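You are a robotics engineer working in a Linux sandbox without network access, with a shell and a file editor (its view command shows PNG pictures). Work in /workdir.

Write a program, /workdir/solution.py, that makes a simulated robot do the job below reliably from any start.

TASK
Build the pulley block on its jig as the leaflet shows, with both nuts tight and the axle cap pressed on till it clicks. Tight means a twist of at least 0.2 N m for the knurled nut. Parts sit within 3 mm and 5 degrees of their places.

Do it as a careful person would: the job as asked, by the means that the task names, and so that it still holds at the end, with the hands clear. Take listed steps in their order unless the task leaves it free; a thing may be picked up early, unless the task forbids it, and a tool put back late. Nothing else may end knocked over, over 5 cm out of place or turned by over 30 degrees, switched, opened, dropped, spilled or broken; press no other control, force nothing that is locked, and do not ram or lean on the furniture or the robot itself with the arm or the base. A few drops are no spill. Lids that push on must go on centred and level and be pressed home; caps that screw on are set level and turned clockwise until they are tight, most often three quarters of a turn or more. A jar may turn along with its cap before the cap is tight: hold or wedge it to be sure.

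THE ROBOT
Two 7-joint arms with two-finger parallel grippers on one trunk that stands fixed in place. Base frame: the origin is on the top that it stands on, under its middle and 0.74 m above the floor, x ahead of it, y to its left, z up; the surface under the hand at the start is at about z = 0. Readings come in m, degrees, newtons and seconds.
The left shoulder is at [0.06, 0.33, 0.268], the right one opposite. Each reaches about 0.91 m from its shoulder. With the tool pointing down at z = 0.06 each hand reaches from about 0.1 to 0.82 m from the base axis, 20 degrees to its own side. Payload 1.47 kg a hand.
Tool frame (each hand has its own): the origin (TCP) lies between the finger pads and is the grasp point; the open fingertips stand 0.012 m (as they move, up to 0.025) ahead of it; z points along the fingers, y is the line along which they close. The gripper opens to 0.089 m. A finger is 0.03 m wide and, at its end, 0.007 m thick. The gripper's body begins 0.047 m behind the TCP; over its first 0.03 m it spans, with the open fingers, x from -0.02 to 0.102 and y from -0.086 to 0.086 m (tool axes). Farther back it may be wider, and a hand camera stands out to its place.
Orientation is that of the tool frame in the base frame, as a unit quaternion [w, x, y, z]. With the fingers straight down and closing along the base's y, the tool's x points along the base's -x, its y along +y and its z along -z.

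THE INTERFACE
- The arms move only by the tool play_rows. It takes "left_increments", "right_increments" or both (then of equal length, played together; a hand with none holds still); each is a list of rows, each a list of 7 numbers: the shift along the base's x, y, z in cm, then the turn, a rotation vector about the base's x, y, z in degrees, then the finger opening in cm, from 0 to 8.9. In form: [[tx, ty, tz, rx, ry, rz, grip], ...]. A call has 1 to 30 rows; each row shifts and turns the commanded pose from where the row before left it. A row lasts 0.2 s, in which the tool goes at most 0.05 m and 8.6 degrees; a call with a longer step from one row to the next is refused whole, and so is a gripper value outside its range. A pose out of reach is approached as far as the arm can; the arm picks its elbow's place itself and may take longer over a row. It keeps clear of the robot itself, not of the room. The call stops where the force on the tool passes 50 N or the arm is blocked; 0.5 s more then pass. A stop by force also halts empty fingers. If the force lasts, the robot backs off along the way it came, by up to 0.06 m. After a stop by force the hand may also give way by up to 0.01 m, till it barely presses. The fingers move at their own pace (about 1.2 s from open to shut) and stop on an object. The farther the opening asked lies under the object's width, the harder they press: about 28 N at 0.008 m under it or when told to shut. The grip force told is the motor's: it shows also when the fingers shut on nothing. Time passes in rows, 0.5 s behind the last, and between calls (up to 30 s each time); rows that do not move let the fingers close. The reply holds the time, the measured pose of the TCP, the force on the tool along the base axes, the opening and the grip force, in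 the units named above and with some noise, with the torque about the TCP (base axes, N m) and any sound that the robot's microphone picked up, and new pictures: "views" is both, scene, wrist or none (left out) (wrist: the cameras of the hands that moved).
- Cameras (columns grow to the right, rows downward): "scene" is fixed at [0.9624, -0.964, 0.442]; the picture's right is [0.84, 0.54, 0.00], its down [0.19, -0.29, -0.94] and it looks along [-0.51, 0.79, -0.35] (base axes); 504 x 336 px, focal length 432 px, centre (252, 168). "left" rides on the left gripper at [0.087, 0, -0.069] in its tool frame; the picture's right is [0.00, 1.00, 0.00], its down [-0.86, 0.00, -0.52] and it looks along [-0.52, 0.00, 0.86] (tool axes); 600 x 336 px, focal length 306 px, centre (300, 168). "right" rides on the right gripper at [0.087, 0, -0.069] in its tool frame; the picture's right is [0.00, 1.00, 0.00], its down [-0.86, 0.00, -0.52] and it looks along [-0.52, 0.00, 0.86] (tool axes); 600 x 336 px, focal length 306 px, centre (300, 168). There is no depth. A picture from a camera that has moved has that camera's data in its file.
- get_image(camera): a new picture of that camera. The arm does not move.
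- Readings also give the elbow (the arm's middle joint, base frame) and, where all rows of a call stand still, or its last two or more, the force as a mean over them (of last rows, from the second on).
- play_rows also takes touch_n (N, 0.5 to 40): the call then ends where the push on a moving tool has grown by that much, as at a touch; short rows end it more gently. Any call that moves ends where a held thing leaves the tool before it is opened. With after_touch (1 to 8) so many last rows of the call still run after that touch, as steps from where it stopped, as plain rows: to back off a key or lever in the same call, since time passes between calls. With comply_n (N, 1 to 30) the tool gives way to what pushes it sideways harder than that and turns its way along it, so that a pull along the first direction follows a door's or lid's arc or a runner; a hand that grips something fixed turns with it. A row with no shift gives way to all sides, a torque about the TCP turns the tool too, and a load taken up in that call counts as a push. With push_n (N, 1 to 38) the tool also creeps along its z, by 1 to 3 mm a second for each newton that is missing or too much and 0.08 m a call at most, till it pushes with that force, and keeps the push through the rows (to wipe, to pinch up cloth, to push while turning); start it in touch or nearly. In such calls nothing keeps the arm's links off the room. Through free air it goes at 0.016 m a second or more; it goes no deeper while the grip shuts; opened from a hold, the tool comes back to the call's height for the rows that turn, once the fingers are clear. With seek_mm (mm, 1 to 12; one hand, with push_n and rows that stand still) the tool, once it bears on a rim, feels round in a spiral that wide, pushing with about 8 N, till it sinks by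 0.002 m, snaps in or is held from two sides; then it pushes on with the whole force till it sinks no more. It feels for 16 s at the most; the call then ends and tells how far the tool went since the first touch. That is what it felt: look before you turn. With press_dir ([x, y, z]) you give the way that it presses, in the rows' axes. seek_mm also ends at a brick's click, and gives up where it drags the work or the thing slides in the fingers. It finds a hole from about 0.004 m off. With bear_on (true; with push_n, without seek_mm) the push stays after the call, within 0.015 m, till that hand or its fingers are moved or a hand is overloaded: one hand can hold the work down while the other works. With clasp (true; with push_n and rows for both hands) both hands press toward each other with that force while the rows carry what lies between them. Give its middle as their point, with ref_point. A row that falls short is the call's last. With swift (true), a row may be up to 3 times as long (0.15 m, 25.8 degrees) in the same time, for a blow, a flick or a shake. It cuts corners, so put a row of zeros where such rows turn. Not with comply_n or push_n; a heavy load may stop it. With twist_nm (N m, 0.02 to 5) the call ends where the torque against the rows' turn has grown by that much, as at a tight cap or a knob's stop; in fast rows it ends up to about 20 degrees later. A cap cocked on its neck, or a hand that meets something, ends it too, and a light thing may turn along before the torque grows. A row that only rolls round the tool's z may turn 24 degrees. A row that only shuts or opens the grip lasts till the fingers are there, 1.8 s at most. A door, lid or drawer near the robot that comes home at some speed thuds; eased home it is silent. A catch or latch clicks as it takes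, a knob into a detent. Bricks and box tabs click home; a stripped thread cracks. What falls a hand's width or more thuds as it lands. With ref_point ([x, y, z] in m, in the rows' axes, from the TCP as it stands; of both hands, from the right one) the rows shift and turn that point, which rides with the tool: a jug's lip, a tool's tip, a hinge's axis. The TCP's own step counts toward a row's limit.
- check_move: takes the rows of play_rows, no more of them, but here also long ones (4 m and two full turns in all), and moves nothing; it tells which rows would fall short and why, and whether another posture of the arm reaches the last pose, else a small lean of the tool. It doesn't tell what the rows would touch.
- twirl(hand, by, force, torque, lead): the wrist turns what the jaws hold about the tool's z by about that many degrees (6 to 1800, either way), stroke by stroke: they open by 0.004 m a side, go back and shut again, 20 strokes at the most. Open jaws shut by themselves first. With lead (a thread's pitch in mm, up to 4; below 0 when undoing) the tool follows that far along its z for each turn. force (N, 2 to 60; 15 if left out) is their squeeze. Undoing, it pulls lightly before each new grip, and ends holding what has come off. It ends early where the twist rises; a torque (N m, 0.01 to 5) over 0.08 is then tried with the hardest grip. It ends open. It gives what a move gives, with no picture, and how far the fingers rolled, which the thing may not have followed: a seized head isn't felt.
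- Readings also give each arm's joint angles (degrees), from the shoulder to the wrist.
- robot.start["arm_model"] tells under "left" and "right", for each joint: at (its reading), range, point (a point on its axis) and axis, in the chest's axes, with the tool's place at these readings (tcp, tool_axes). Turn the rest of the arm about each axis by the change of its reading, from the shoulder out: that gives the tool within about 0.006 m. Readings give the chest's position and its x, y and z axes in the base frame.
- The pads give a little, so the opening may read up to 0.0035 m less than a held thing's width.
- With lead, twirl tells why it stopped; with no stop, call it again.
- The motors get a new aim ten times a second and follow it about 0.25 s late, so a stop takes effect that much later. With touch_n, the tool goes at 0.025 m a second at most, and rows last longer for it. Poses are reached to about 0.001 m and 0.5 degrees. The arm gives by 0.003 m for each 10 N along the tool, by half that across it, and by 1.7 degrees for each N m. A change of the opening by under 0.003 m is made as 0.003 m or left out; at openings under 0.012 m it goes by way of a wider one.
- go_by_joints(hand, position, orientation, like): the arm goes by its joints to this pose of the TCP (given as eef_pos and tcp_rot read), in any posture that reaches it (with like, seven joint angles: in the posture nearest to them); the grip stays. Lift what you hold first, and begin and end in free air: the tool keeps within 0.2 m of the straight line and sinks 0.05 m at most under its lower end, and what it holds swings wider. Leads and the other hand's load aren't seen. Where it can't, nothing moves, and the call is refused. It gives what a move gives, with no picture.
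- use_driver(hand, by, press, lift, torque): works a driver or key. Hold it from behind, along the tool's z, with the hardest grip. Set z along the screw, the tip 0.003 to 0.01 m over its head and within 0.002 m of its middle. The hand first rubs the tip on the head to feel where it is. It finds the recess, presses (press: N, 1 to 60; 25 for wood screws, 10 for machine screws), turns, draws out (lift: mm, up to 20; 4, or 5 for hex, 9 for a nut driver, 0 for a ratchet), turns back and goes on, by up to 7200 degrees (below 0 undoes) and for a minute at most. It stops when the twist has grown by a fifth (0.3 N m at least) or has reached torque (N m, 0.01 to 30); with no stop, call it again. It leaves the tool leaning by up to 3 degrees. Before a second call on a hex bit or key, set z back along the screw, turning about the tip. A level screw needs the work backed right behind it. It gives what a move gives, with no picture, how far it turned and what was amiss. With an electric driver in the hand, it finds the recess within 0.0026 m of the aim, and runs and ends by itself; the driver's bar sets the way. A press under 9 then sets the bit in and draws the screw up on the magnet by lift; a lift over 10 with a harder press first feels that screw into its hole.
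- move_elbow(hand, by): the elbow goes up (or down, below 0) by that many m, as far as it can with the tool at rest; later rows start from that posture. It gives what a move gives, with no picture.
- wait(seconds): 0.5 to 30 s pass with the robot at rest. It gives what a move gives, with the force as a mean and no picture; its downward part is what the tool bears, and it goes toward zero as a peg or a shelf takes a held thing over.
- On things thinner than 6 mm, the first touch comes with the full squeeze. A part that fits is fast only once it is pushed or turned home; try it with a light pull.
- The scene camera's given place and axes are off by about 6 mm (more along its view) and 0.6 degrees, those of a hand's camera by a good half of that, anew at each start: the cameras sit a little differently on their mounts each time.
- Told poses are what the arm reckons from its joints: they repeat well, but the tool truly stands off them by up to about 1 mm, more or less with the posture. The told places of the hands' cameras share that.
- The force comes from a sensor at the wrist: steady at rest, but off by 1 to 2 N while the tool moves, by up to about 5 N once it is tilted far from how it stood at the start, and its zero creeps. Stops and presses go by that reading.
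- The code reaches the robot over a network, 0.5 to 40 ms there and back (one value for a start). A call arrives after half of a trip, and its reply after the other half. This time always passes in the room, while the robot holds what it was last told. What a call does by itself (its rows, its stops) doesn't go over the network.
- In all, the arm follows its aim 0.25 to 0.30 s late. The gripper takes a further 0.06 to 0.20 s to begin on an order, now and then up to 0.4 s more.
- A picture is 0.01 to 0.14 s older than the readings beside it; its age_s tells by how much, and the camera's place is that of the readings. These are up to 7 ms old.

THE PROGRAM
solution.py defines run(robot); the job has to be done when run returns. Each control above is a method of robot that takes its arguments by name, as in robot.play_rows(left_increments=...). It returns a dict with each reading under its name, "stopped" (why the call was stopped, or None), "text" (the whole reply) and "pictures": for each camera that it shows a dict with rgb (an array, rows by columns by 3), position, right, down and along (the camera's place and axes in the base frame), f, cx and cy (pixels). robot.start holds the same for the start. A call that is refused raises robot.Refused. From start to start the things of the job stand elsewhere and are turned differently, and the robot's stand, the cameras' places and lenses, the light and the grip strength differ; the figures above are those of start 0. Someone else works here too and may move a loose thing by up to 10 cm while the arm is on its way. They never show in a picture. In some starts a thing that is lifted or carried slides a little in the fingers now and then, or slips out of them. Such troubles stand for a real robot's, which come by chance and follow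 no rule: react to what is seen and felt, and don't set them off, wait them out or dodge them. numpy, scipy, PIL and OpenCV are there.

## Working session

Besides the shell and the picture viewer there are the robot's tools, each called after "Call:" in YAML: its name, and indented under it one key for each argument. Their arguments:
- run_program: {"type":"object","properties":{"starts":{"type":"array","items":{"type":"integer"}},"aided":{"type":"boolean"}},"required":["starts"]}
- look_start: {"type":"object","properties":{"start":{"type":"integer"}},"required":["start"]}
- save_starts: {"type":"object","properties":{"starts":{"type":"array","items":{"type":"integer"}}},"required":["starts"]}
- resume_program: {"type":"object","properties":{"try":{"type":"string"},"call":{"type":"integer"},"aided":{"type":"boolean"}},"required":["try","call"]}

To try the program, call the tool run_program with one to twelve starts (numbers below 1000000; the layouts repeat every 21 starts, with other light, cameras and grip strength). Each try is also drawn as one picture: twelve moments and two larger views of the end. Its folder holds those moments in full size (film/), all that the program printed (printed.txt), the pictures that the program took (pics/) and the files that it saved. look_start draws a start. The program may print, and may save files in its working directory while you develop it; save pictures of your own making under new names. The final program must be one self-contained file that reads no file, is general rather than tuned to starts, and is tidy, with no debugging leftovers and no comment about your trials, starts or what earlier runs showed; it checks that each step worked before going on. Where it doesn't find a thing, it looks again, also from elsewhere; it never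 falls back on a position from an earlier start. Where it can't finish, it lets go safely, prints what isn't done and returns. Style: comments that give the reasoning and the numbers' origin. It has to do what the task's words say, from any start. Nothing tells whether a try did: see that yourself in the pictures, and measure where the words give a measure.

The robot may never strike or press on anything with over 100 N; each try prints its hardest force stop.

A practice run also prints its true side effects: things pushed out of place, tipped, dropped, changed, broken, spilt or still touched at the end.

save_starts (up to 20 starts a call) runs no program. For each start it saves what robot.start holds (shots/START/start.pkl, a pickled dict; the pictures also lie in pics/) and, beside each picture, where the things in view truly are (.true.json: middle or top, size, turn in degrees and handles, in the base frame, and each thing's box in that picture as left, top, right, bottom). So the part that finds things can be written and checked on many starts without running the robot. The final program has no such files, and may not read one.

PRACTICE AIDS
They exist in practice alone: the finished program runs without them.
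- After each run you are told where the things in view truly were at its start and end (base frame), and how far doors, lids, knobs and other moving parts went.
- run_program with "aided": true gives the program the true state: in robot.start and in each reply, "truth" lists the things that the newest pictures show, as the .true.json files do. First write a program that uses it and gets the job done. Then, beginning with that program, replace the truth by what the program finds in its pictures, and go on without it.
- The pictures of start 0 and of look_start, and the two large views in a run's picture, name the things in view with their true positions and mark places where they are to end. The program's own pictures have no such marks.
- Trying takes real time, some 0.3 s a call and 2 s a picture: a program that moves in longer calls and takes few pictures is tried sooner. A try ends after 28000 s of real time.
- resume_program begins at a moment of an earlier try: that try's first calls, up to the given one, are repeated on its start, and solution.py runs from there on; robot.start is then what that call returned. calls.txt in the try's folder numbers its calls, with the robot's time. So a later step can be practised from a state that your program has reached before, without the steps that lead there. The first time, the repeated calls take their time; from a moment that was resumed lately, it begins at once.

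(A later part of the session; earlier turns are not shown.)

```bash
cd /workdir; ls; ls dev src; wc -l src/*; cat src/a_head.py src/b_arm.py
```

```text
__pycache__
dev
pics
runs
shots
solution.py
src
start0
view
dev:
ba0.py
base0.py
c1.py
c2.py
c3.py
c4.py
c5.py
c6.py
c7.py
cal.pkl
cal0.pkl
d1.py
d2.py
d3.py
e1.py
e2.py
ed.py
ef.py
exp11.py
exp14.py
exp15.py
exp9.py
exp_common.py
fk.py
lay.py
lg.sh
mk.sh
mont.py
p.py
r1.py
r2.py
s.py
src_016
src_019
sum8.py
t.py
u.py
v.py
w1.py
wall.py
wrap.py
x_drop.py
x_nonut.py
x_plate.py
x_survey.py
x_wash.py

src:
a_head.py
b_arm.py
c_shapes.py
d_view.py
e_find.py
f_bench.py
g_plan.py
h_job.py
   95 src/a_head.py
  122 src/b_arm.py
  199 src/c_shapes.py
  210 src/d_view.py
  156 src/e_find.py
  141 src/f_bench.py
  209 src/g_plan.py
  513 src/h_job.py
 1645 total
"""Builds the three-sheave pulley block on its jig, in the order of the leaflet.

Lengths are in m and angles in degrees unless a name or a factor MM says otherwise.
"""
from dataclasses import dataclass, field, replace
from itertools import product

import cv2
import numpy as np
from scipy.spatial import cKDTree
from scipy.spatial.transform import Rotation

MM = 0.001
X, Y, Z = np.eye(3)


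class Trouble(Exception):
    """Something has not worked, and may be tried again."""


class Lost(Exception):
    """The job cannot be finished."""


def unit(v):
    return v / np.maximum(np.linalg.norm(v, axis=-1, keepdims=True), 1e-12)


def turn(vector):
    """Rotation matrix of a rotation vector."""
    return cv2.Rodrigues(np.radians(vector))[0]


def turn_between(start, end):
    """Rotation vector, in the base's axes, that takes one attitude to another."""
    return Rotation.from_matrix(end @ start.T).as_rotvec(degrees=True)


def turned(start, end):
    """The size of that turn."""
    return np.degrees(np.arccos(np.clip((np.trace(start.T @ end) - 1) / 2, -1, 1)))


def angle(a, b, about=None):
    """From a to b; it has a sign if an axis is given."""
    normal = np.cross(a, b)
    return np.degrees(np.arctan2(np.linalg.norm(normal) if about is None else normal @ about, a @ b))


def swing(a, b):
    """The shortest turn from one direction to another."""
    return turn(unit(np.cross(a, b)) * angle(a, b))


def heading(v):
    return np.degrees(np.arctan2(v[1], v[0]))


def wrap(degrees):
    return (degrees + 180) % 360 - 180


def apart(a, b):
    """Distance as seen from above."""
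    return np.hypot(a[0] - b[0], a[1] - b[1])


@dataclass(eq=False)
class Pose:
    """A frame: its origin p and its axes, the columns of R."""
    p: np.ndarray
    R: np.ndarray

    def __call__(self, points):
        return np.asarray(points) @ self.R.T + self.p

    def __matmul__(self, other):
        return Pose(self(other.p), self.R @ other.R)

    def inverse(self):
        return Pose(-self.p @ self.R, self.R.T)

    def shifted(self, by):
        return Pose(self.p + by, self.R)

    def at_height(self, z):
        return Pose(np.array([self.p[0], self.p[1], z]), self.R)

    def nudged(self, six):
        """Shifted (mm) and turned (degrees) along its own axes: the unknowns of a fit."""
        return self @ Pose(np.asarray(six[:3]) * MM, turn(six[3:6]))

    @property
    def tilt(self):
        return np.degrees(np.arccos(np.clip(self.R[2, 2], -1, 1)))


# ---------------------------------------------------------------- the arms

SIDES = {"left": 1, "right": -1}
# From robot.start["arm_model"]: the two long links, the angle between each and its roll
# axis, and the TCP's offset from the wrist joint across and along the tool.
UPPER_ARM, UPPER_SKEW, FOREARM, FOREARM_SKEW = 0.2977, 10.16, 0.3513, 12.76
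WRIST_ACROSS, WRIST_ALONG = 0.076, 0.247
# An elbow at x = -0.10 touches the wall behind the robot.
ELBOW_MIN_X = -0.045
WIDEST = 0.089


def attitude(yaw, pitch=0.0):
    """Fingers down, the camera's side (tool x) toward yaw; a pitch above 0 raises that side."""
    return turn(Z * yaw) @ np.diag([1.0, -1.0, -1.0]) @ turn(Y * pitch)


def tip_reach(opening):
    """How far the fingertips stand ahead of the TCP; felt against the bench at each opening."""
    return MM * np.interp(opening / MM, [0, 14, 24, 34, 52, 58, 70, 89],
                          [24.1, 25.0, 25.1, 24.6, 22.4, 21.3, 18.6, 12.3])


def shoulder(side):
    return np.array([0.06, 0.33 * SIDES[side], 0.268])


@dataclass(eq=False)
class Posture:
    joints: list
    wrist: np.ndarray


def posture(side, pose):
    """The posture for this pose with the elbow straight above the line from shoulder to
    wrist, where it is clear of the leaflet; None if that is near a limit or the wall."""
    sign, along = SIDES[side], pose.R[:, 2]
    flange = pose.p - shoulder(side) - WRIST_ALONG * along
    across = unit(np.cross(along, np.cross(Z, flange)))
    for _ in range(1 if along[2] < -0.9999 else 6):
        wrist = flange - WRIST_ACROSS * across
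        span = np.linalg.norm(wrist)
        if not 0.14 < span < 0.64:
            return None
        out = unit(wrist * [1, 1, 0])
        hinge = np.cross(Z, out)
        slope = angle(Z, wrist, hinge)
        upper = slope - np.degrees(np.arccos((UPPER_ARM**2 + span**2 - FOREARM**2) / (2 * UPPER_ARM * span)))
        lower = slope + np.degrees(np.arccos((FOREARM**2 + span**2 - UPPER_ARM**2) / (2 * FOREARM * span)))
        forearm = turn(hinge * (lower + FOREARM_SKEW)) @ Z
        wrist_hinge = unit(np.cross(forearm, along))
        across = np.cross(along, wrist_hinge)
    joints = [-sign * heading(out), upper - UPPER_SKEW, 0.0, lower + FOREARM_SKEW - upper + UPPER_SKEW,
              -sign * angle(hinge, wrist_hinge, forearm), angle(forearm, along, wrist_hinge),
              -sign * angle(across, pose.R[:, 0], along)]
    elbow_x = shoulder(side)[0] + UPPER_ARM * np.sin(np.radians(upper)) * out[0]
    fits = (elbow_x > ELBOW_MIN_X and abs(joints[0]) < 80 and joints[3] < 177 and joints[5] < 150
            and abs(joints[4]) < min(110, 3 * (joints[5] - 12)) and abs(joints[6]) < 168)
    return Posture([float(j) for j in joints], wrist + shoulder(side)) if fits else None


def nearest_pose(side, pose, allowed=lambda pose: True):
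    """The nearest pose on the line from the shoulder that the arm can take, or None."""
    out = unit((pose.p - shoulder(side)) * [1, 1, 0])
    tries = (pose.shifted(out * cm / 100) for cm in sorted(range(-14, 25), key=abs))
    return next((near for near in tries if posture(side, near) and allowed(near)), None)


class Arm:
    """One arm: its moves in absolute poses, and its latest readings."""

    def __init__(self, robot, side):
        self.robot, self.side = robot, side
        self.read(robot.start)
        self.aim, self.opening = self.pose, WIDEST

    def read(self, reply):
        w, x, y, z = reply[self.side + "_tcp_rot"]
        self.pose = Pose(np.array(reply[self.side + "_eef_pos"], float), Rotation.from_quat([x, y, z, w]).as_matrix())
        self.width = reply[self.side + "_grip_width"]
        self.force = np.array(reply[self.side + "_force"], float)
        self.reply, self.stopped = reply, reply.get("stopped")
        if self.stopped:
            self.aim = self.pose

    def fly(self, pose):
        """A long move. It goes by the joints, since over long rows the elbow sinks sideways.
        A hand that changes its lean by 60 degrees dips by 33 mm, so it then goes by a higher pose."""
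        if angle(self.aim.R[:, 2], pose.R[:, 2]) > 35:
            middle, lean = (self.aim.p + pose.p) / 2 + Z * 0.06, self.aim.R[:, 2] + pose.R[:, 2]
            ways = [nearest_pose(self.side, Pose(middle, swing(axes[:, 2], lean) @ axes)) for axes in (pose.R, self.aim.R)]
            if any(ways):
                self.go_by_joints(ways[0] or ways[1])
        self.go_by_joints(pose)

    def go_by_joints(self, pose):
        like = posture(self.side, pose)
        if like is None:
            raise Trouble("a pose is out of reach")
        x, y, z, w = Rotation.from_matrix(pose.R).as_quat().tolist()
        self.read(self.robot.go_by_joints(hand=self.side, position=pose.p.tolist(), orientation=[w, x, y, z],
                                          like=like.joints))
        if self.stopped:
            raise Trouble(self.stopped)
        self.aim = pose

    def move(self, pose=None, opening=None, step=0.03, hold=0, **options):
        """A straight move of at most step a row, then hold still rows. True if nothing stopped it."""
        pose = pose or self.aim
        self.opening = self.opening if opening is None else float(np.clip(opening, 0, WIDEST))
        shift, spin = pose.p - self.aim.p, turn_between(self.aim.R, pose.R)
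        count = int(np.ceil(max(np.linalg.norm(shift) / step, np.linalg.norm(spin) / 7, 0.5) - 1e-6))
        rows = [[*(shift * 100 / count).tolist(), *(spin / count).tolist(), self.opening * 100]] * count
        rows += [[0.0] * 6 + [self.opening * 100]] * hold
        self.aim = pose
        for first in range(0, len(rows), 30):
            self.read(self.robot.play_rows(**{self.side + "_increments": rows[first:first + 30]}, **options))
            if self.stopped:
                return False
        return True
```

```bash
cd /workdir; cat src/c_shapes.py src/d_view.py
```

```text
# ---------------------------------------------------------------- the things
# Sizes were measured in the hand cameras' pictures and with the jaws. Outlines are given in mm.

def arc(x, y, radius, first=0, last=360, count=28):
    angles = np.radians(first + (last - first) * (np.arange(count) + 0.5) / count)
    return np.c_[x + radius * np.cos(angles), y + radius * np.sin(angles)]


def line(start, end, count):
    return np.array(start) + np.outer((np.arange(count) + 0.5) / count, np.subtract(end, start))


def rim(curve, z, up, outer=True, crisp=False, hole=False):
    """The edge between a level face and its wall; the curve runs counter-clockwise. An outer
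    edge shows where it bounds the thing, a crisp one wherever its face is in view.
    A row: point, tangent, the face's normal, the wall's normal, outer, crisp."""
    tangent = np.c_[unit(np.gradient(curve, axis=0, edge_order=2)), np.zeros(len(curve))]
    wall = np.cross(tangent, Z) * (-1 if hole else 1)
    each = np.ones((len(curve), 1))
    return np.c_[curve * MM, each * z * MM, tangent, each * Z * up, wall, each * [outer, crisp]]


def slab(curves, bottom, top, crisp=False):
    return [rim(curve, z, up, crisp=crisp) for curve in curves for z, up in ((bottom, -1), (top, 1))]


def bore(x, radius, half_height):
    return [rim(arc(x, 0, radius, count=14), up * half_height, up, False, True, True) for up in (-1, 1)]


def rod(path, radius, half_height=None):
    """A round or oval bar along a path. A row: point, tangent, half axes along x, y and z."""
    path = np.c_[path, np.zeros(len(path))][:, :3]
    half = np.tile([radius, radius, half_height or radius], (len(path), 1))
    return np.c_[path * MM, unit(np.gradient(path, axis=0, edge_order=2)), half * MM]


def post(x, y, radius, bottom, top, count=7):
    return rod(line((x, y, bottom), (x, y, top), count), radius)


def board(x, y, half_x, half_y, top):
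    corners = np.array([[1, 1], [-1, 1], [-1, -1], [1, -1], [1, 1]]) * [half_x, half_y] + [x, y]
    return slab([line(a, b, 12) for a, b in zip(corners, corners[1:])], 0, top)


def sheet(x, y, half_x, half_y, top, spacing):
    """Points all over a level rectangle, its edges included."""
    steps = [np.linspace(-half, half, int(2 * half / spacing) + 2) for half in (half_x, half_y)]
    return (np.array(list(product(*steps, [top]))) + [x, y, 0]) * MM


def column(foot, radius, top):
    """Points all round an upright cylinder, given in m."""
    return np.array([[x, y, z] for (x, y), z in product(arc(foot[0], foot[1], radius), np.linspace(0, top, 12))])


def cover(discs, points):
    """How far (mm) points of a part's frame lie outside its discs; below 0 is inside."""
    discs = np.array(discs)
    return (np.linalg.norm(points[..., None, :2] / MM - discs[:, :2], axis=-1) - discs[:, 2]).min(-1)


class Shape:
    """The edges and round walls of a thing, from which its outline in any view follows."""

    def __init__(self, rims, rods=()):
        self.rims = np.vstack(rims)
        self.rods = np.vstack(rods) if rods else np.zeros((0, 9))

    def outline(self, eye):
        """Points, tangents and outward directions of what is seen from eye, in the own frame."""
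        point, tangent, face, wall, outer, crisp = np.hsplit(self.rims, [3, 6, 9, 12, 13])
        sight = unit(eye - point)
        face_seen, wall_seen = (face * sight).sum(1), (wall * sight).sum(1)
        keep = outer[:, 0] * (face_seen * wall_seen < 0) + crisp[:, 0] * (face_seen > 0.3) > 0
        middle, along, half = np.hsplit(self.rods, [3, 6])
        normal = unit(np.cross(along, eye - middle))
        offset = half * unit(half * normal)
        sideways = np.tile(np.abs((along * unit(eye - middle)).sum(1)) < 0.93, 2)
        return (np.vstack([point[keep], np.vstack([middle + offset, middle - offset])[sideways]]),
                np.vstack([tangent[keep], np.vstack([along, along])[sideways]]),
                np.vstack([(wall + face * outer)[keep], np.vstack([normal, -normal])[sideways]]))


@dataclass(eq=False)
class Kind:
    """A kind of part. Its frame lies at half its height, z along its bore, x along its length."""
    name: str
    colour: str
    height: float
    shape: Shape
    discs: list                 # (x, y, radius) in mm, which together cover it as seen from above
    hole: tuple = (0, 0, 0)     # where the bore is that goes on the pin
    two_faced: bool = True      # either face may be up

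    @property
    def round(self):
        return len(self.discs) == 1

    @property
    def radius(self):
        return MM * max(np.hypot(x, y) + r for x, y, r in self.discs)


def ring(name, colour, radius, hole, height, rim_height, walled):
    half = rim_height / 2
    shape = Shape(slab([arc(0, 0, radius)], -half, half, crisp=height > 5) + bore(0, hole, height / 2),
                  [post(0, 0, radius, -half, half, 5)] if walled else [])
    return Kind(name, colour, height * MM, shape, [(0, 0, radius)])


PITCH = 0.048                       # from the axle to each stud
AXLE_TOP, STUD_TOP, CHEEK_TOP = 0.096, 0.104, 0.028


def plate_outline():
    """The hull of a circle of 29 mm in the middle and one of 14 mm at each end."""
    slant = np.degrees(np.arccos((29 - 14.1) / 47.6))
    normal = np.array([np.cos(np.radians(slant)), np.sin(np.radians(slant))])
    flank = line([47.6, 0] + 14.1 * normal, 29 * normal, 10)
    half = [arc(47.6, 0, 14.1, -slant, slant, 10), flank, arc(0, 0, 29, slant, 180 - slant, 4), flank[::-1] * [-1, 1]]
    return half + [-curve for curve in half]


def plate(name, colour, height, two_faced):
    holes = [edge for x in (-48, 0, 48) for edge in bore(x, 4.4, height / 2)]
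    discs = [(x, 0, 29 - abs(x) * 14.9 / 47.6) for x in np.linspace(-47.6, 47.6, 13)]
    return Kind(name, colour, height * MM, Shape(slab(plate_outline(), -height / 2, height / 2) + holes), discs,
                two_faced=two_faced)


def forging(name, colour, boss_x, paths, radius, half_height, two_faced):
    """A bent bar, 16 mm high, with a boss of 18 mm that goes on a stud."""
    free = (50, 310) if boss_x < 0 else (-130, 130)
    rims = slab([arc(boss_x, 0, 8.8, *free, 24)], -8, 8, crisp=True) + bore(boss_x, 4.4, 8)
    rods = [rod(path, radius, half_height) for path in paths] + [post(boss_x, 0, 8.8, -8, 8, 3)]
    discs = [(boss_x, 0, 9)] + [(x, y, radius) for x, y in np.vstack(paths)]
    return Kind(name, colour, 0.016, Shape(rims, rods), discs, (boss_x * MM, 0, 0), two_faced)


BUSH = ring("bush", "bronze", 7.8, 4.3, 16, 15, True)
SPACER = ring("spacer", "steel", 6.8, 4.4, 16, 15.6, True)
SHEAVE = ring("sheave", "dark", 25.9, 8.8, 14.4, 13, False)
WASHER = ring("washer", "steel", 12, 4.3, 1.6, 1.6, False)
DIVIDER = plate("divider", "white", 3, True)
CHEEK = plate("outer cheek", "red", 4, False)
EYE = forging("rope eye", "dark", 17.5, [arc(-9.4, 0, 12.6, 40, 320, 20)], 4.5, 8.4, True)
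HOOK = forging("hook", "yellow", -43, [line((-31, 0), (-16, 0), 4), line((-11.5, 2.4), (5.7, 16.2), 6),
                                       arc(18.9, 0, 20.9, 129, -125, 24)], 7.75, 7.75, False)
# The nut is a knurled disc on a short collar; the cap is closed and bevelled at its top.
NUT = Kind("nut", "yellow", 0.014, Shape(
    slab([arc(0, 0, 13.5)], -1.5, 6.5, crisp=True) + bore(0, 4.3, 6.5) + [rim(arc(0, 0, 8), -7, -1, False, True)],
    [post(0, 0, 13.5, -1.5, 6.5, 3)]), [(0, 0, 13.5)], two_faced=False)
CAP = Kind("cap", "dark", 0.015, Shape(
    slab([arc(0, 0, 8.6, count=16)], -7, 4) + [rim(arc(0, 0, 7), 7.5, 1, crisp=True)] + 2 * bore(0, 4.4, 7)[:1],
    [post(0, 0, 8.6, -7, 4, 4)]), [(0, 0, 8.9)], two_faced=False)
KINDS = (BUSH, SPACER, SHEAVE, WASHER, DIVIDER, CHEEK, EYE, HOOK, NUT, CAP)

# The fixtures have their frames on the bench, x along their length. A box: x, y, half sizes, top.
JIG_BOXES = [(0, 0, 170, 45, 12), (0, 0, 150, 45, 24), (-110, -4, 36, 37, 47), (110, -4, 36, 37, 47)]
PLATE_RACK_BOXES = [(0, 0, 140, 50, 6), (0, -24, 140, 5, 18), (0, 24, 140, 5, 18)]
WASHER_RACK_BOXES = [(0, 0, 59, 20, 5), (-30, 0, 5, 20, 15), (30, 0, 5, 20, 15)]
PINS = [(-48, STUD_TOP / MM), (0, AXLE_TOP / MM), (48, STUD_TOP / MM)]
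STUDDED_CHEEK = Shape(slab(plate_outline(), 24, 28) + [rim(arc(x, 0, 3, count=20), top, 1) for x, top in PINS],
                      [post(x, 0, 4, 34, top - 3, 14) for x, top in PINS])


@dataclass(eq=False)
class Part:
    kind: Kind
    pose: Pose
    score: float = 0.0
    sure: bool = False      # measured from two places, or put there by the robot

    def points(self):
        """Points all over its two faces."""
        face = np.vstack([arc(x, y, r * share, count=int(2 * r * share + 4))
                          for (x, y, r), share in product(self.kind.discs, (0.5, 1))]) * MM
        return self.pose(np.vstack([np.c_[face, np.full(len(face), up * self.kind.height / 2)] for up in (-1, 1)]))

    def contains(self, point):
        local = self.pose.inverse()(point)
        return cover(self.kind.discs, local) < 1 and abs(local[2]) < self.kind.height / 2 + 0.0003


@dataclass(eq=False)
class Fixture:
    """The jig or a rack. The first of its boxes is its board."""
    boxes: list
    pose: Pose

    def points(self):
        return self.pose(np.vstack([sheet(*box, 2.5) for box in self.boxes]))

    def spans(self, points, margin):
        return (np.abs(self.pose.inverse()(points)[..., :2]) < np.multiply(self.boxes[0][2:4], MM) + margin).all(-1)


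# ---------------------------------------------------------------- pictures

# The hand camera in the tool frame, as told. The true one is fitted at each start.
MOUNT = Pose(np.array([0.0866, 0, -0.069]), turn(Y * -31.13) @ turn(Z * 90))
BENCH_COLOUR = np.float32([0.83, 1.0, 0.885]) * 120    # the bench's green where the leaflet is white
CELL = 0.002
GRID_X, GRID_Y = np.meshgrid(np.arange(0.06, 0.74, CELL), np.arange(-0.72, 0.72, CELL), indexing="ij")


def ramp(value, zero, one):
    return np.clip((value - zero) / (one - zero), 0, 1)


def sample(image, uv, how=cv2.INTER_LINEAR):
    uv = uv.astype(np.float32)
    flat = uv.ndim == 2
    values = cv2.remap(image, uv[None] if flat else uv, None, how)
    return values[0] if flat else values


def colour_maps(rgb):
    """How well each pixel fits each material, from 0 to 1. The warm ones are told apart by
    hue, which a reflection of the lamps does not change."""
    red, green, blue = cv2.split(cv2.GaussianBlur(rgb, (0, 0), 0.7) + 6)
    most = np.maximum(np.maximum(red, green), blue)
    warmth = (red - blue) / most
    hue = (green - blue) / np.maximum(red - blue, 1)        # 0 is red, 1 is yellow
    greenness = (green - 0.5 * red - 0.5 * blue) / most
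    grey = ramp(greenness, 0.085, 0.045) * ramp(warmth, 0.3, 0.18)
    warm = ramp(warmth, 0.2, 0.35)
    return {
        "bench": ramp(greenness, 0.03, 0.06) * ramp(warmth, 0.12, 0.06),
        "red": warm * ramp(hue, 0.3, 0.2),
        "wood": warm * ramp(hue, 0.3, 0.4) * ramp(hue, 0.8, 0.7),
        "bronze": warm * ramp(hue, 0.2, 0.3) * ramp(hue, 0.68, 0.56),
        "yellow": warm * ramp(hue, 0.58, 0.68),
        "white": grey * ramp(green, 90, 120),
        "steel": grey * ramp(green, 45, 85),
        "dark": np.maximum(grey * ramp(green, 150, 110), ramp(most, 50, 35)),
    }


class View:
    """A hand camera's picture, balanced on the bench's colour, with the camera's place."""

    def __init__(self, reply, side, lens):
        picture = reply["pictures"][side]
        axes = Rotation.from_matrix(np.c_[picture["right"], picture["down"], picture["along"]]).as_matrix()
        self.tool = Pose(np.array(reply[side + "_eef_pos"], float), axes @ MOUNT.R.T)
        self.told_f, self.centre = picture["f"], np.array([picture["cx"], picture["cy"]]) - 0.5
        self.width = reply[side + "_grip_width"]
        rgb = np.asarray(picture["rgb"], np.float32)
        pixels = rgb[::4, ::4].reshape(-1, 3)
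        bench = pixels[(pixels[:, 1] > 0.53 * (pixels[:, 0] + pixels[:, 2])) & (pixels[:, 1] > np.maximum(pixels[:, 0], 40))]
        if len(bench) > 0.08 * len(pixels):
            lens.gains = BENCH_COLOUR / np.median(bench, axis=0)
        self.rgb = rgb * lens.gains
        self.maps = colour_maps(self.rgb)
        self.lab = cv2.GaussianBlur(cv2.cvtColor(self.rgb / 300, cv2.COLOR_RGB2Lab) * np.float32([1, 1.5, 1.5]), (0, 0), 0.6)
        # Each pixel's edge direction as (cos 2a, sin 2a), shorter where the edge is faint.
        du, dv = cv2.Sobel(self.lab, -1, 1, 0) / 8, cv2.Sobel(self.lab, -1, 0, 1) / 8
        uu, vv, uv = (du * du).sum(2), (dv * dv).sum(2), (du * dv).sum(2)
        self.grain = np.dstack([uu - vv, 2 * uv]) / (uu + vv + 6)[..., None]
        self.correct(lens.errors)
        self.mask_fingers()

    def correct(self, errors):
        """Apply the mount's errors: shift (mm), turn (degrees), focal length (percent)."""
        self.camera = (self.tool @ MOUNT).nudged(errors)
        self.f = self.told_f * (1 + errors[6] / 100)

    def mask(self, corners):
        """Disregard the pixels that this convex body takes up."""
        corners = corners[(corners - self.camera.p) @ self.camera.R[:, 2] > 0.02]
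        if len(corners):
            hull = cv2.convexHull(self.project(corners).round().astype(np.int32))
            cv2.polylines(cv2.fillConvexPoly(self.clear, hull, 0), [hull], True, 0, 2)

    def mask_fingers(self):
        self.clear = np.zeros(self.rgb.shape[:2], np.float32)
        self.clear[3:-3, 3:-3] = 1
        tip, inner = tip_reach(self.width), self.width / 2
        for sign, (back, thick, wide) in product((1, -1), FINGER_STEPS):
            across = (sign * inner, sign * (inner + thick + MM))
            self.mask(self.tool(list(product((-wide, wide), across, (tip - back + MM, -0.03)))))

    def project(self, points):
        local = (points - self.camera.p) @ self.camera.R
        return local[..., :2] / np.maximum(local[..., 2:], 0.005) * self.f + self.centre

    def ray(self, uv):
        return unit(self.camera.R @ np.append((uv - self.centre) / self.f, 1))

    def sees(self, point):
        return sample(self.clear, self.project(point[None]))[0] > 0.5

    def from_above(self, colour, z):
        """A colour map laid on the bench's grid at height z, and which cells are in view."""
        uv = self.project(np.dstack([GRID_X, GRID_Y, np.full_like(GRID_X, z)]))
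        return sample(self.maps[colour] * self.clear, uv), sample(self.clear, uv)

    def outline(self, shape, pose):
        """A shape's outline: its points in the own frame, their pixels and outward normals."""
        points, tangents, outward = shape.outline(pose.inverse()(self.camera.p))
        uv = self.project(pose(points))
        normals = unit(self.project(pose(points + 1e-4 * tangents)) - uv)[:, ::-1] * [1, -1]
        normals *= np.sign(((self.project(pose(points + 1e-4 * outward)) - uv) * normals).sum(1, keepdims=True))
        return points, uv, normals

    def support(self, uv, normals, colour):
        """For outline points: is there an edge of that direction, and that colour inside it?"""
        double = np.stack([normals[..., 0]**2 - normals[..., 1]**2, 2 * normals[..., 0] * normals[..., 1]], -1)
        clear = sample(self.clear, uv)
        return (sample(self.grain, uv) * double).sum(-1) * clear, sample(self.maps[colour], uv - 2.2 * normals) * clear

    def slide(self, uv, normals, colour, reach):
        """The shift within reach (pixels) at which a whole outline fits best."""
        steps = np.linspace(-reach, reach, min(2 * int(reach / 1.5) + 1, 35))
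        shifts = np.array(list(product(steps, steps)))
        edge, inside = self.support(uv + shifts[:, None], normals, colour)
        outside = sample(self.maps[colour], uv + shifts[:, None] + 3 * normals)
        return shifts[(edge + 0.6 * inside - 0.4 * outside).mean(1).argmax()]

    def nearest_edges(self, uv, normals, reach):
        """Along each normal, the offset (pixels) of the sharpest step within reach; nan if none."""
        steps = np.arange(-reach - 0.75, reach + 0.76, 0.25)
        path = uv[:, None] + steps[:, None] * normals[:, None]
        beside = (normals[:, ::-1] * [0.7, -0.7])[:, None]
        profile = sum(sample(self.lab, path + k * beside, cv2.INTER_CUBIC) for k in (-1, 0, 1)) / 3
        slope = np.linalg.norm(profile[:, 4:] - profile[:, :-4], axis=2)
        before, peak, after = slope[:, :-2], slope[:, 1:-1], slope[:, 2:]
        height = np.where((peak >= before) & (peak > after), peak, 0)
        at = np.arange(len(uv)), height.argmax(1)
        offset = steps[3:-3][at[1]] + 0.125 * (after - before)[at] / np.maximum((2 * peak - before - after)[at], 1e-6)
        return np.where((height[at] > 1.2) & (sample(self.clear, path).min(1) > 0.5), offset, np.nan)


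# A finger from its tip upward: how far back each step begins, its thickness, its half width.
FINGER_STEPS = [(0, 0.007, 0.015), (0.017, 0.012, 0.015), (0.038, 0.018, 0.017)]


@dataclass
class Lens:
    """What is known about one hand's camera at this start."""
    errors: np.ndarray = field(default_factory=lambda: np.zeros(7))
    gains: np.ndarray = field(default_factory=lambda: np.ones(3, np.float32))


def fit(views, shape, colour, place, spread, slides, reaches):
    """Fit an outline to the edges in some views. place(x) gives the pose for the unknowns x,
    which are expected within spread of 0. It goes in rounds, each with its reach in pixels:
    first the outline slides as a whole, then each point finds its own edge. Gives x and a
    score from 0 to 1. One more unknown takes up how much blur and shade make outlines grow."""
    free = np.flatnonzero(spread)
    x, growth = np.zeros(len(spread)), 0.0
    stiffness = np.diag(1 / np.append(np.asarray(spread, float)[free], 0.3)**2)
    for done, reach in enumerate(slides + reaches):
        pose, aims = place(x), []
        for view in views:
            points, uv, normals = view.outline(shape, pose)
            if done < len(slides):
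                offset = normals @ view.slide(uv, normals, colour, reach)
            else:
                offset = view.nearest_edges(uv, normals, reach)
            ok = np.isfinite(offset)
            aims.append((view, points[ok], normals[ok], (uv * normals).sum(1)[ok] + offset[ok]))

        def misses(unknowns):
            at = place(unknowns)
            return np.concatenate([(view.project(at(points)) * normals).sum(1) - aim for view, points, normals, aim in aims])

        miss = misses(x)
        slopes = np.array([(misses(x + 0.01 * e) - miss) / 0.01 for e in np.eye(len(x))[free]] + [np.ones(len(miss))]).T
        known, step = np.append(x[free], growth), np.zeros(len(free) + 1)
        for tolerance in np.maximum(0.35, reach * np.array([1, 0.5, 0.25, 0.2, 0.2])):
            weighted = slopes.T / (1 + ((miss + growth + slopes @ step) / tolerance)**2)
            step = -np.linalg.solve(weighted @ slopes + stiffness, weighted @ (miss + growth) + stiffness @ known)
        x[free] += step[:-1]
        growth += step[-1]
    pose, scores = place(x), []
    for view in views:
        _, uv, normals = view.outline(shape, pose)
        near = np.nan_to_num(np.exp(-0.5 * ((view.nearest_edges(uv, normals, 2) - np.clip(growth, -0.5, 0.5)) / 0.8)**2))
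        edge, inside = view.support(uv, normals, colour)
        count = max(sample(view.clear, uv).sum(), 0.5 * len(uv))
        scores.append((edge.clip(0) * near).sum() / count * ramp(inside.sum() / count, -0.1, 0.5))
    return x, float(np.mean(scores))


def fit_pose(views, shape, colour, guess, spread, slides, reaches):
    """Fit a pose; spread is for the shift (mm) and the turn (degrees) along the base's axes."""
    def place(x):
        return Pose(guess.p + x[:3] * MM, turn(x[3:]) @ guess.R)

    x, score = fit(views, shape, colour, place, spread, slides, reaches)
    return place(x), score


def calibrate(views, jig):
    """The camera's errors and the jig's pose together, from views of the studded cheek from
    all round. As the hand turns, the mount's error turns with it and the jig does not."""
    def place(x):
        for view in views:
            view.correct(x[3:])
        return jig.nudged([x[0], x[1], 0, 0, 0, x[2]])

    x, score = fit(views, STUDDED_CHEEK, "red", place, [20, 20, 3, 5, 5, 15, 0.5, 0.5, 0.5, 0.3], (40, 16, 8), (4, 2, 1.5, 1.5))
    return x[3:], place(x), score
```

```bash
cd /workdir; cat src/e_find.py src/f_bench.py
```

```text
# ---------------------------------------------------------------- finding things

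UPRIGHT, UPSIDE_DOWN = np.eye(3), turn(X * 180)
# A true part scores 0.4 to 0.9, as shine and shade hide some of its edges; chance edges score less.
FAIR_SCORE = 0.3


def patch(radius):
    steps = np.arange(-round(radius / CELL), round(radius / CELL) + 1) * CELL
    return np.dstack([*np.meshgrid(steps, steps, indexing="ij"), np.zeros((len(steps),) * 2)])


def stencils(kind):
    """Matched filters: the part's footprint less a band round it, for each way it can lie."""
    yaws = [0] if kind.round else range(0, 360 if any(kind.hole) else 180, 15)
    filters = []
    for yaw, face in product(yaws, [UPRIGHT, UPSIDE_DOWN] if kind is HOOK else [UPRIGHT]):
        axes = turn(Z * yaw) @ face
        distance = cover(kind.discs, patch(kind.radius + 0.01) @ axes)
        inside, band = distance < 0, (distance > 4) & (distance < 10)
        filters.append((axes, np.float32(inside / inside.sum() - band / band.sum())))
    return filters


STENCILS = {kind: stencils(kind) for kind in KINDS}
USUAL_HEIGHT = {DIVIDER: 0.0195, CHEEK: 0.02, WASHER: 0.0158}       # these come on racks


def blobs(view, kind, most=8):
    """Poses at which a patch has the kind's colour and size, the best first."""
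    z = USUAL_HEIGHT.get(kind, kind.height / 2)
    share, seen = view.from_above(kind.colour, kind.height if kind is SPACER else z)     # its wall mirrors the bench
    column, row, width, height = cv2.boundingRect(np.uint8(seen > 0.5))
    window = np.s_[row:row + height, column:column + width]
    if not width:
        return []
    answers = np.array([cv2.filter2D(share[window], -1, stencil, borderType=cv2.BORDER_CONSTANT) for _, stencil in STENCILS[kind]])
    best, found = answers.max(0), []
    while len(found) < most and best.max() > 0.15:
        i, j = np.unravel_index(best.argmax(), best.shape)
        found.append(Pose(np.array([GRID_X[window][i, j], GRID_Y[window][i, j], z]), STENCILS[kind][answers[:, i, j].argmax()][0]))
        cv2.circle(best, (int(j), int(i)), int(np.clip(2 * kind.radius, 0.016, 0.045) / CELL), 0, -1)
    return found


def weed(parts):
    """Keep one reading of each place. A large part explains away the small ones that its bosses
    and holes resemble. A washer off its rail seems up to 30 mm away when seen from elsewhere."""
    kept = []
    for part in sorted(parts, key=lambda part: -part.score * (1 + min(part.kind.radius, 0.03) / 0.02) - 3 * part.sure):
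        own_place = all(apart(part.pose.p, other.pose.p) > (0.03 if part.kind is other.kind is WASHER else 0.012)
                        and cover(other.kind.discs, other.pose.inverse()(part.pose.p)) > 2 for other in kept)
        if part.sure or own_place and part.score > FAIR_SCORE:
            kept.append(part)
    return kept


def match(views, kind, guess, spread, slides=()):
    """Fit a part. The ends of a long one may be far off, as its turn is only guessed to 8 degrees."""
    reaches = (10, 6, 4, 2, 1.5) if kind.radius > 0.04 and slides else (3, 2, 1.5, 1.5)
    return Part(kind, *fit_pose(views, kind.shape, kind.colour, guess, spread, slides, reaches))


def glance(view):
    """All parts in one view, taken to lie level at their usual heights."""
    return weed([match([view], kind, guess, [10, 10, 0, 0, 0, 10], (6,))
                 for kind in KINDS for guess in blobs(view, kind)])


def crossing(views, points):
    """Where the cameras' sight lines through these points meet, and by how much they miss."""
    across = [np.eye(3) - np.outer(*[unit(point - view.camera.p)] * 2) for view, point in zip(views, points)]
    middle = np.linalg.lstsq(sum(across), sum(a @ point for a, point in zip(across, points)), rcond=None)[0]
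    return middle, np.linalg.norm(across[0] @ (middle - points[0]))


def identify(views, kind, guess, floors):
    """How a part lies near this guess: level on one of these floors, or, as after a fall, on
    its side or leaning. The less likely a reading, the more clearly it has to fit best."""
    def reading(axes, z, spread, doubt):
        sight = guess.p - views[-1].camera.p
        part = match(views, kind, Pose(guess.p + sight * (z - guess.p[2]) / sight[2], axes), spread, (12, 4))
        return part.score - doubt, part

    level = [10, 10, 0, 0, 0, 10 * (not kind.round)]
    readings = [reading(guess.R, floor + kind.height / 2, level, 0) for floor in floors]
    if kind in (NUT, CAP):
        readings += [reading(UPSIDE_DOWN, floor + kind.height / 2, level, 0.03) for floor in floors]
    if all(score < (0.7 if kind.height < 0.005 else 0.55) for score, _ in readings):
        readings.append(reading(guess.R, guess.p[2], [15] * 3 + [15 * (kind.radius > 0.01)] * 3, 0.06))
        readings += [reading(turn(turn(Z * toward) @ X * 25) @ guess.R, guess.p[2], [15] * 6, 0.1)
                     for toward in range(0, 360, 60)]
        if kind.round and kind is not WASHER:
            readings += [reading(turn(Z * toward) @ turn(Y * 90), floor + kind.radius, [10, 10, 0, 0, 0, 15], 0.03)
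                         for floor, toward in product(floors, range(0, 180 if kind.two_faced else 360, 15))]
    return max(readings, key=lambda scored: scored[0])[1]


def sightings(views, kind):
    """Rough poses of what two views agree may be a part of this kind."""
    guesses = []
    for first, second in product(*[blobs(view, kind) for view in views]):
        point, miss = crossing(views, [first.p, second.p])
        if miss < 0.003 + kind.radius / 10 and -0.012 < point[2] < 0.12:
            guesses.append(Pose(point, second.R))
    return guesses


def examine(views, kind, guesses, ground):
    """The parts that are truly there. ground holds the points of all that they may lie on."""
    parts = []
    for guess in guesses:
        tops = np.unique(np.append(ground[apart(ground.T, guess.p) < kind.radius + 0.004, 2], 0).round(3))
        floors = tops[np.abs(tops + kind.height / 2 - guess.p[2]) < 0.014 + kind.radius / 5]
        parts.append(identify(views, kind, guess, floors))
    return weed([part for part in parts if part.points()[:, 2].min() > -0.004])


def read_label(views, cheek):
    """The outer cheek's outline is the same turned by half; its label belongs on its -y side."""
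    def whiteness(y):
        strip = cheek.pose(line((-15, y, 2), (15, y, 2), 20) * MM)
        return sum(sample(view.maps["white"] - view.maps["red"], view.project(strip)).mean() for view in views)

    if whiteness(18) > whiteness(-18) + 0.5:
        cheek.pose = cheek.pose.nudged([0, 0, 0, 0, 0, 180])


def mosaic(views, colour, z):
    """A map of where any of the views shows this colour, taken to lie at height z."""
    return np.max([view.from_above(colour, z)[0] for view in views], axis=0)


def locate(views, colour, half, facing, beside=None):
    """Where a rectangle of this colour and these half sizes (mm) lies with bare bench round it.
    Its x axis is the one nearer to facing. beside is a fixture that it is not."""
    bare = mosaic(views, "bench", 0)
    solid = mosaic(views, colour, 0.01) * (1 - bare)
    if beside:
        solid[beside.spans(np.dstack([GRID_X, GRID_Y, 0 * GRID_X]), 0.01)] = 0
    cells = patch(np.hypot(*half) * MM + 0.016)

    def best_place(yaw):
        outside = (np.abs(cells @ turn(Z * yaw))[..., :2] / MM - half).max(-1)
        core = ramp(outside, 1, -1)
        answer = sum(cv2.filter2D(image, -1, np.float32(area / area.sum()), borderType=cv2.BORDER_CONSTANT)
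                     for image, area in ((solid - bare, core), (bare, (outside < 12) - core)))
        return answer.max(), yaw, answer.argmax()

    rough = max(map(best_place, range(facing - 90, facing + 90, 10)))[1]
    likeness, yaw, cell = max(map(best_place, range(rough - 6, rough + 7)))
    if likeness < 0.9:      # of 2; plates hide half of their rack, and the leaflet the bench behind it
        raise Trouble("the jig, the racks and the leaflet were not all found")
    return Pose(np.array([GRID_X.flat[cell], GRID_Y.flat[cell], 0]), turn(Z * yaw))


# ---------------------------------------------------------------- what stands where

# At this height of the TCP a held part passes 25 mm over the studs.
HOVER = 0.16
# The leaflet stands like a tent: half sizes of its footprint, and its profile from back to front (mm).
LEAFLET_HALF, LEAFLET_PROFILE = (98, 208), ([-98, -50, 98], [0, 265, 0])
ARM_FOOT_RADIUS, WRIST_RADIUS = 0.065, 0.05


def room(points, pose, opening, width):
    """The least distance from the points to the gripper while it closes from opening to width.
    What is lower than the fingertips is ground, and does not count."""
    tip, half = tip_reach(width), opening / 2
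    lowest = pose(list(product((-0.015, 0.015), (-half, half), [tip])))[:, 2].min()
    if lowest < -0.0003:
        return lowest
    local = pose.inverse()(points[points[:, 2] > lowest + 0.0003])
    local[:, 1] = np.abs(local[:, 1])
    local = local[(local[:, 1] < 0.11) & (np.abs(local[:, 0] - 0.025) < 0.1)]
    boxes = [([-wide, width / 2, -0.047], [wide, half + thick, tip - back]) for back, thick, wide in FINGER_STEPS]
    boxes += [([-0.02, -1, -0.2], [0.102, max(0.052, half + 0.042), -0.047]),      # body and camera
              ([-0.055, -1, -0.2], [0, 0.035, -0.07])]                             # cable socket and flange
    return min(np.maximum(low - local, local - high).max(1).min(initial=0.02) for low, high in boxes)


class Bench:
    """The fixtures, the loose parts and those on the jig, as found in the pictures."""

    def __init__(self, views, jig):
        self.bare = mosaic(views, "bench", 0)
        self.jig, self.racks = Fixture(JIG_BOXES, jig), []
        for boxes in (WASHER_RACK_BOXES, PLATE_RACK_BOXES):
            rough = locate(views, "wood", boxes[0][2:4], 0, self.jig)
            pose, _ = fit_pose(views, Shape(board(*boxes[0])), "wood", rough, [3, 3, 0, 0, 0, 2], (), (4, 2, 2))
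            self.racks.append(Fixture(boxes, pose))
        tent = sheet(0, 0, *LEAFLET_HALF, 0, 4)
        tent[:, 2] = np.interp(tent[:, 0] / MM, *LEAFLET_PROFILE) * MM
        self.tall = [locate(views, "white", LEAFLET_HALF, 0)(tent)]
        self.tall += [column(shoulder(side), ARM_FOOT_RADIUS, 0.1) for side in SIDES]
        pins = [column(jig([x * MM, 0, 0]), 0.004, top * MM) for x, top in PINS]
        self.fixed = np.vstack(self.tall + pins + [fixture.points() for fixture in [self.jig] + self.racks])
        self.built = [Part(CHEEK, jig.at_height(CHEEK_TOP - CHEEK.height / 2))]
        self.loose = []
        for view in views:
            self.note(view)

    def points(self, near, without=None):
        points = np.vstack([self.fixed] + [part.points() for part in self.loose + self.built if part is not without])
        return points[apart(points.T, near) < 0.36]

    def can_lie(self, part, view):
        """Parts lie on wood or have bench beside them; the floor and the robot have neither."""
        around = np.c_[arc(*part.pose.p[:2], part.kind.radius + 0.01), np.zeros(28)]
        return (sample(view.maps["bench"] * view.clear, view.project(around)).mean() > 0.25
                or any(fixture.spans(part.pose.p, 0.01) for fixture in [self.jig] + self.racks))

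    def mask(self, view):
        for body in self.tall:
            view.mask(body)

    def note(self, view):
        """Bring the list of loose parts up to date with one view; someone may have moved one."""
        def gone(part):
            uv = view.project(part.points())
            return sample(view.maps["bench"] * view.clear, uv).mean() > 0.9

        self.mask(view)
        seen = [part for part in glance(view) if self.can_lie(part, view) and not self.jig.spans(part.pose.p, 0.003)
                and (part.kind in USUAL_HEIGHT or not any(rack.spans(part.pose.p, 0.003) for rack in self.racks))]
        self.loose = weed([part for part in self.loose if not gone(part)] + seen)

    def study(self, views, kind, near, within, expected=None):
        """The loose parts of one kind near a place, measured from two views; they replace what was
        known. The expected pose is tried even if the part's colour does not stand out there."""
        for view in views:
            self.mask(view)
        guesses = [guess for guess in sightings(views, kind) if apart(guess.p, near) < within]
        larger = [part for part in self.loose if part.kind.radius > 1.5 * kind.radius]
        ground = np.vstack([thing.points() for thing in [self.jig] + self.racks + self.built + larger])
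        parts = [part for part in examine(views, kind, guesses + [expected] * bool(expected), ground)
                 if self.can_lie(part, views[-1])
                 and not any(other.contains(part.pose.p) for other in self.built + larger if other.kind.radius >= kind.radius)]
        for part in parts:
            part.sure = True
            if kind is CHEEK:
                read_label(views, part)
            self.loose = weed([other for other in self.loose if apart(other.pose.p, part.pose.p) > 0.012] + [part])
        return parts

    def in_sight(self, tool, point):
        """Will the camera have this point well inside its picture, with nothing tall in between?"""
        camera = tool @ MOUNT
        right, down, ahead = camera.inverse()(point)
        tall = np.vstack(self.tall)
        gap = min(np.linalg.norm(tall - on_line, axis=1).min() for on_line in line(point, camera.p, 16))
        return abs(right) < 0.85 * ahead and abs(down) < 0.47 * ahead and gap > 0.012

    def hover(self, side, pose):
        """A pose above this one, between which the arm can fly and the hand turn: its camera
        sweeps a circle of 0.115 m from 0.047 m over the TCP, or lower if the hand leans."""
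        pose = pose.at_height(max(HOVER, pose.p[2] + 0.02))
        high = self.fixed[self.fixed[:, 2] > pose.p[2] + (0.035 if pose.tilt > 175 else -0.01)]
        return nearest_pose(side, pose, lambda near: apart(high.T, near.p).min(initial=1) > 0.125)

    def way_up(self, side, pose):
        """From a pose at a part: clear of its neighbours, where the camera has a good view, and hovering."""
        return [nearest_pose(side, pose.shifted(Z * 0.025)), nearest_pose(side, pose.shifted(Z * 0.055)),
                self.hover(side, pose.shifted(Z * 0.04))]

    def passable(self, side, pose, opening, points):
        """Is the way up free, for the gripper and for the wrist, which comes low if the hand leans far?"""
        way = self.way_up(side, pose)
        if not all(way):
            return False
        wrist = posture(side, pose).wrist
        if min(wrist[2], np.linalg.norm(points - wrist, axis=1).min()) < WRIST_RADIUS + 0.005:
            return False
        between = [start.shifted((end.p - start.p) * share) for start, end in zip([pose] + way, way) for share in (0.5, 1)]
        return all(room(points, at, opening, opening) > 0 for at in between)

    def is_inside(self, place, margin):
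        """Is there bench beyond this place on every side?"""
        near_x, near_y = np.abs(GRID_X - place[0]) < 0.1, np.abs(GRID_Y - place[1]) < 0.1
        xs, ys = GRID_X[(self.bare > 0.9) & near_y], GRID_Y[(self.bare > 0.9) & near_x]
        return all((sign * (seen - at) > margin).sum() > 100 for (seen, at), sign in product(zip((xs, ys), place), (1, -1)))

    def free_places(self, kind):
        """Where a part can be put down to be gripped anew. A washer is too thin for the pads
        unless it lies on a rail."""
        loose = np.vstack([part.points() for part in self.loose + self.built])
        if kind is WASHER:
            rails = [rack.pose([(x + along) * MM, y * MM, top * MM]) for rack in self.racks
                     for x, y, half, _, top in rack.boxes[1:] for along in ((-90, -30, 30) if half > 100 else (0,))]
            return [place for place in rails if apart(loose.T, place).min() > 0.022]
        wide = 2 * int((kind.radius + 0.025) / CELL) + 1
        free = cv2.blur(self.bare, (wide, wide)) > 0.9
        places = np.dstack([GRID_X, GRID_Y, 0 * GRID_X])[::15, ::15][free[::15, ::15]]
        taken = np.vstack([self.fixed, loose])
        return [place for place in places if apart(taken.T, place).min() > kind.radius + 0.035]
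```

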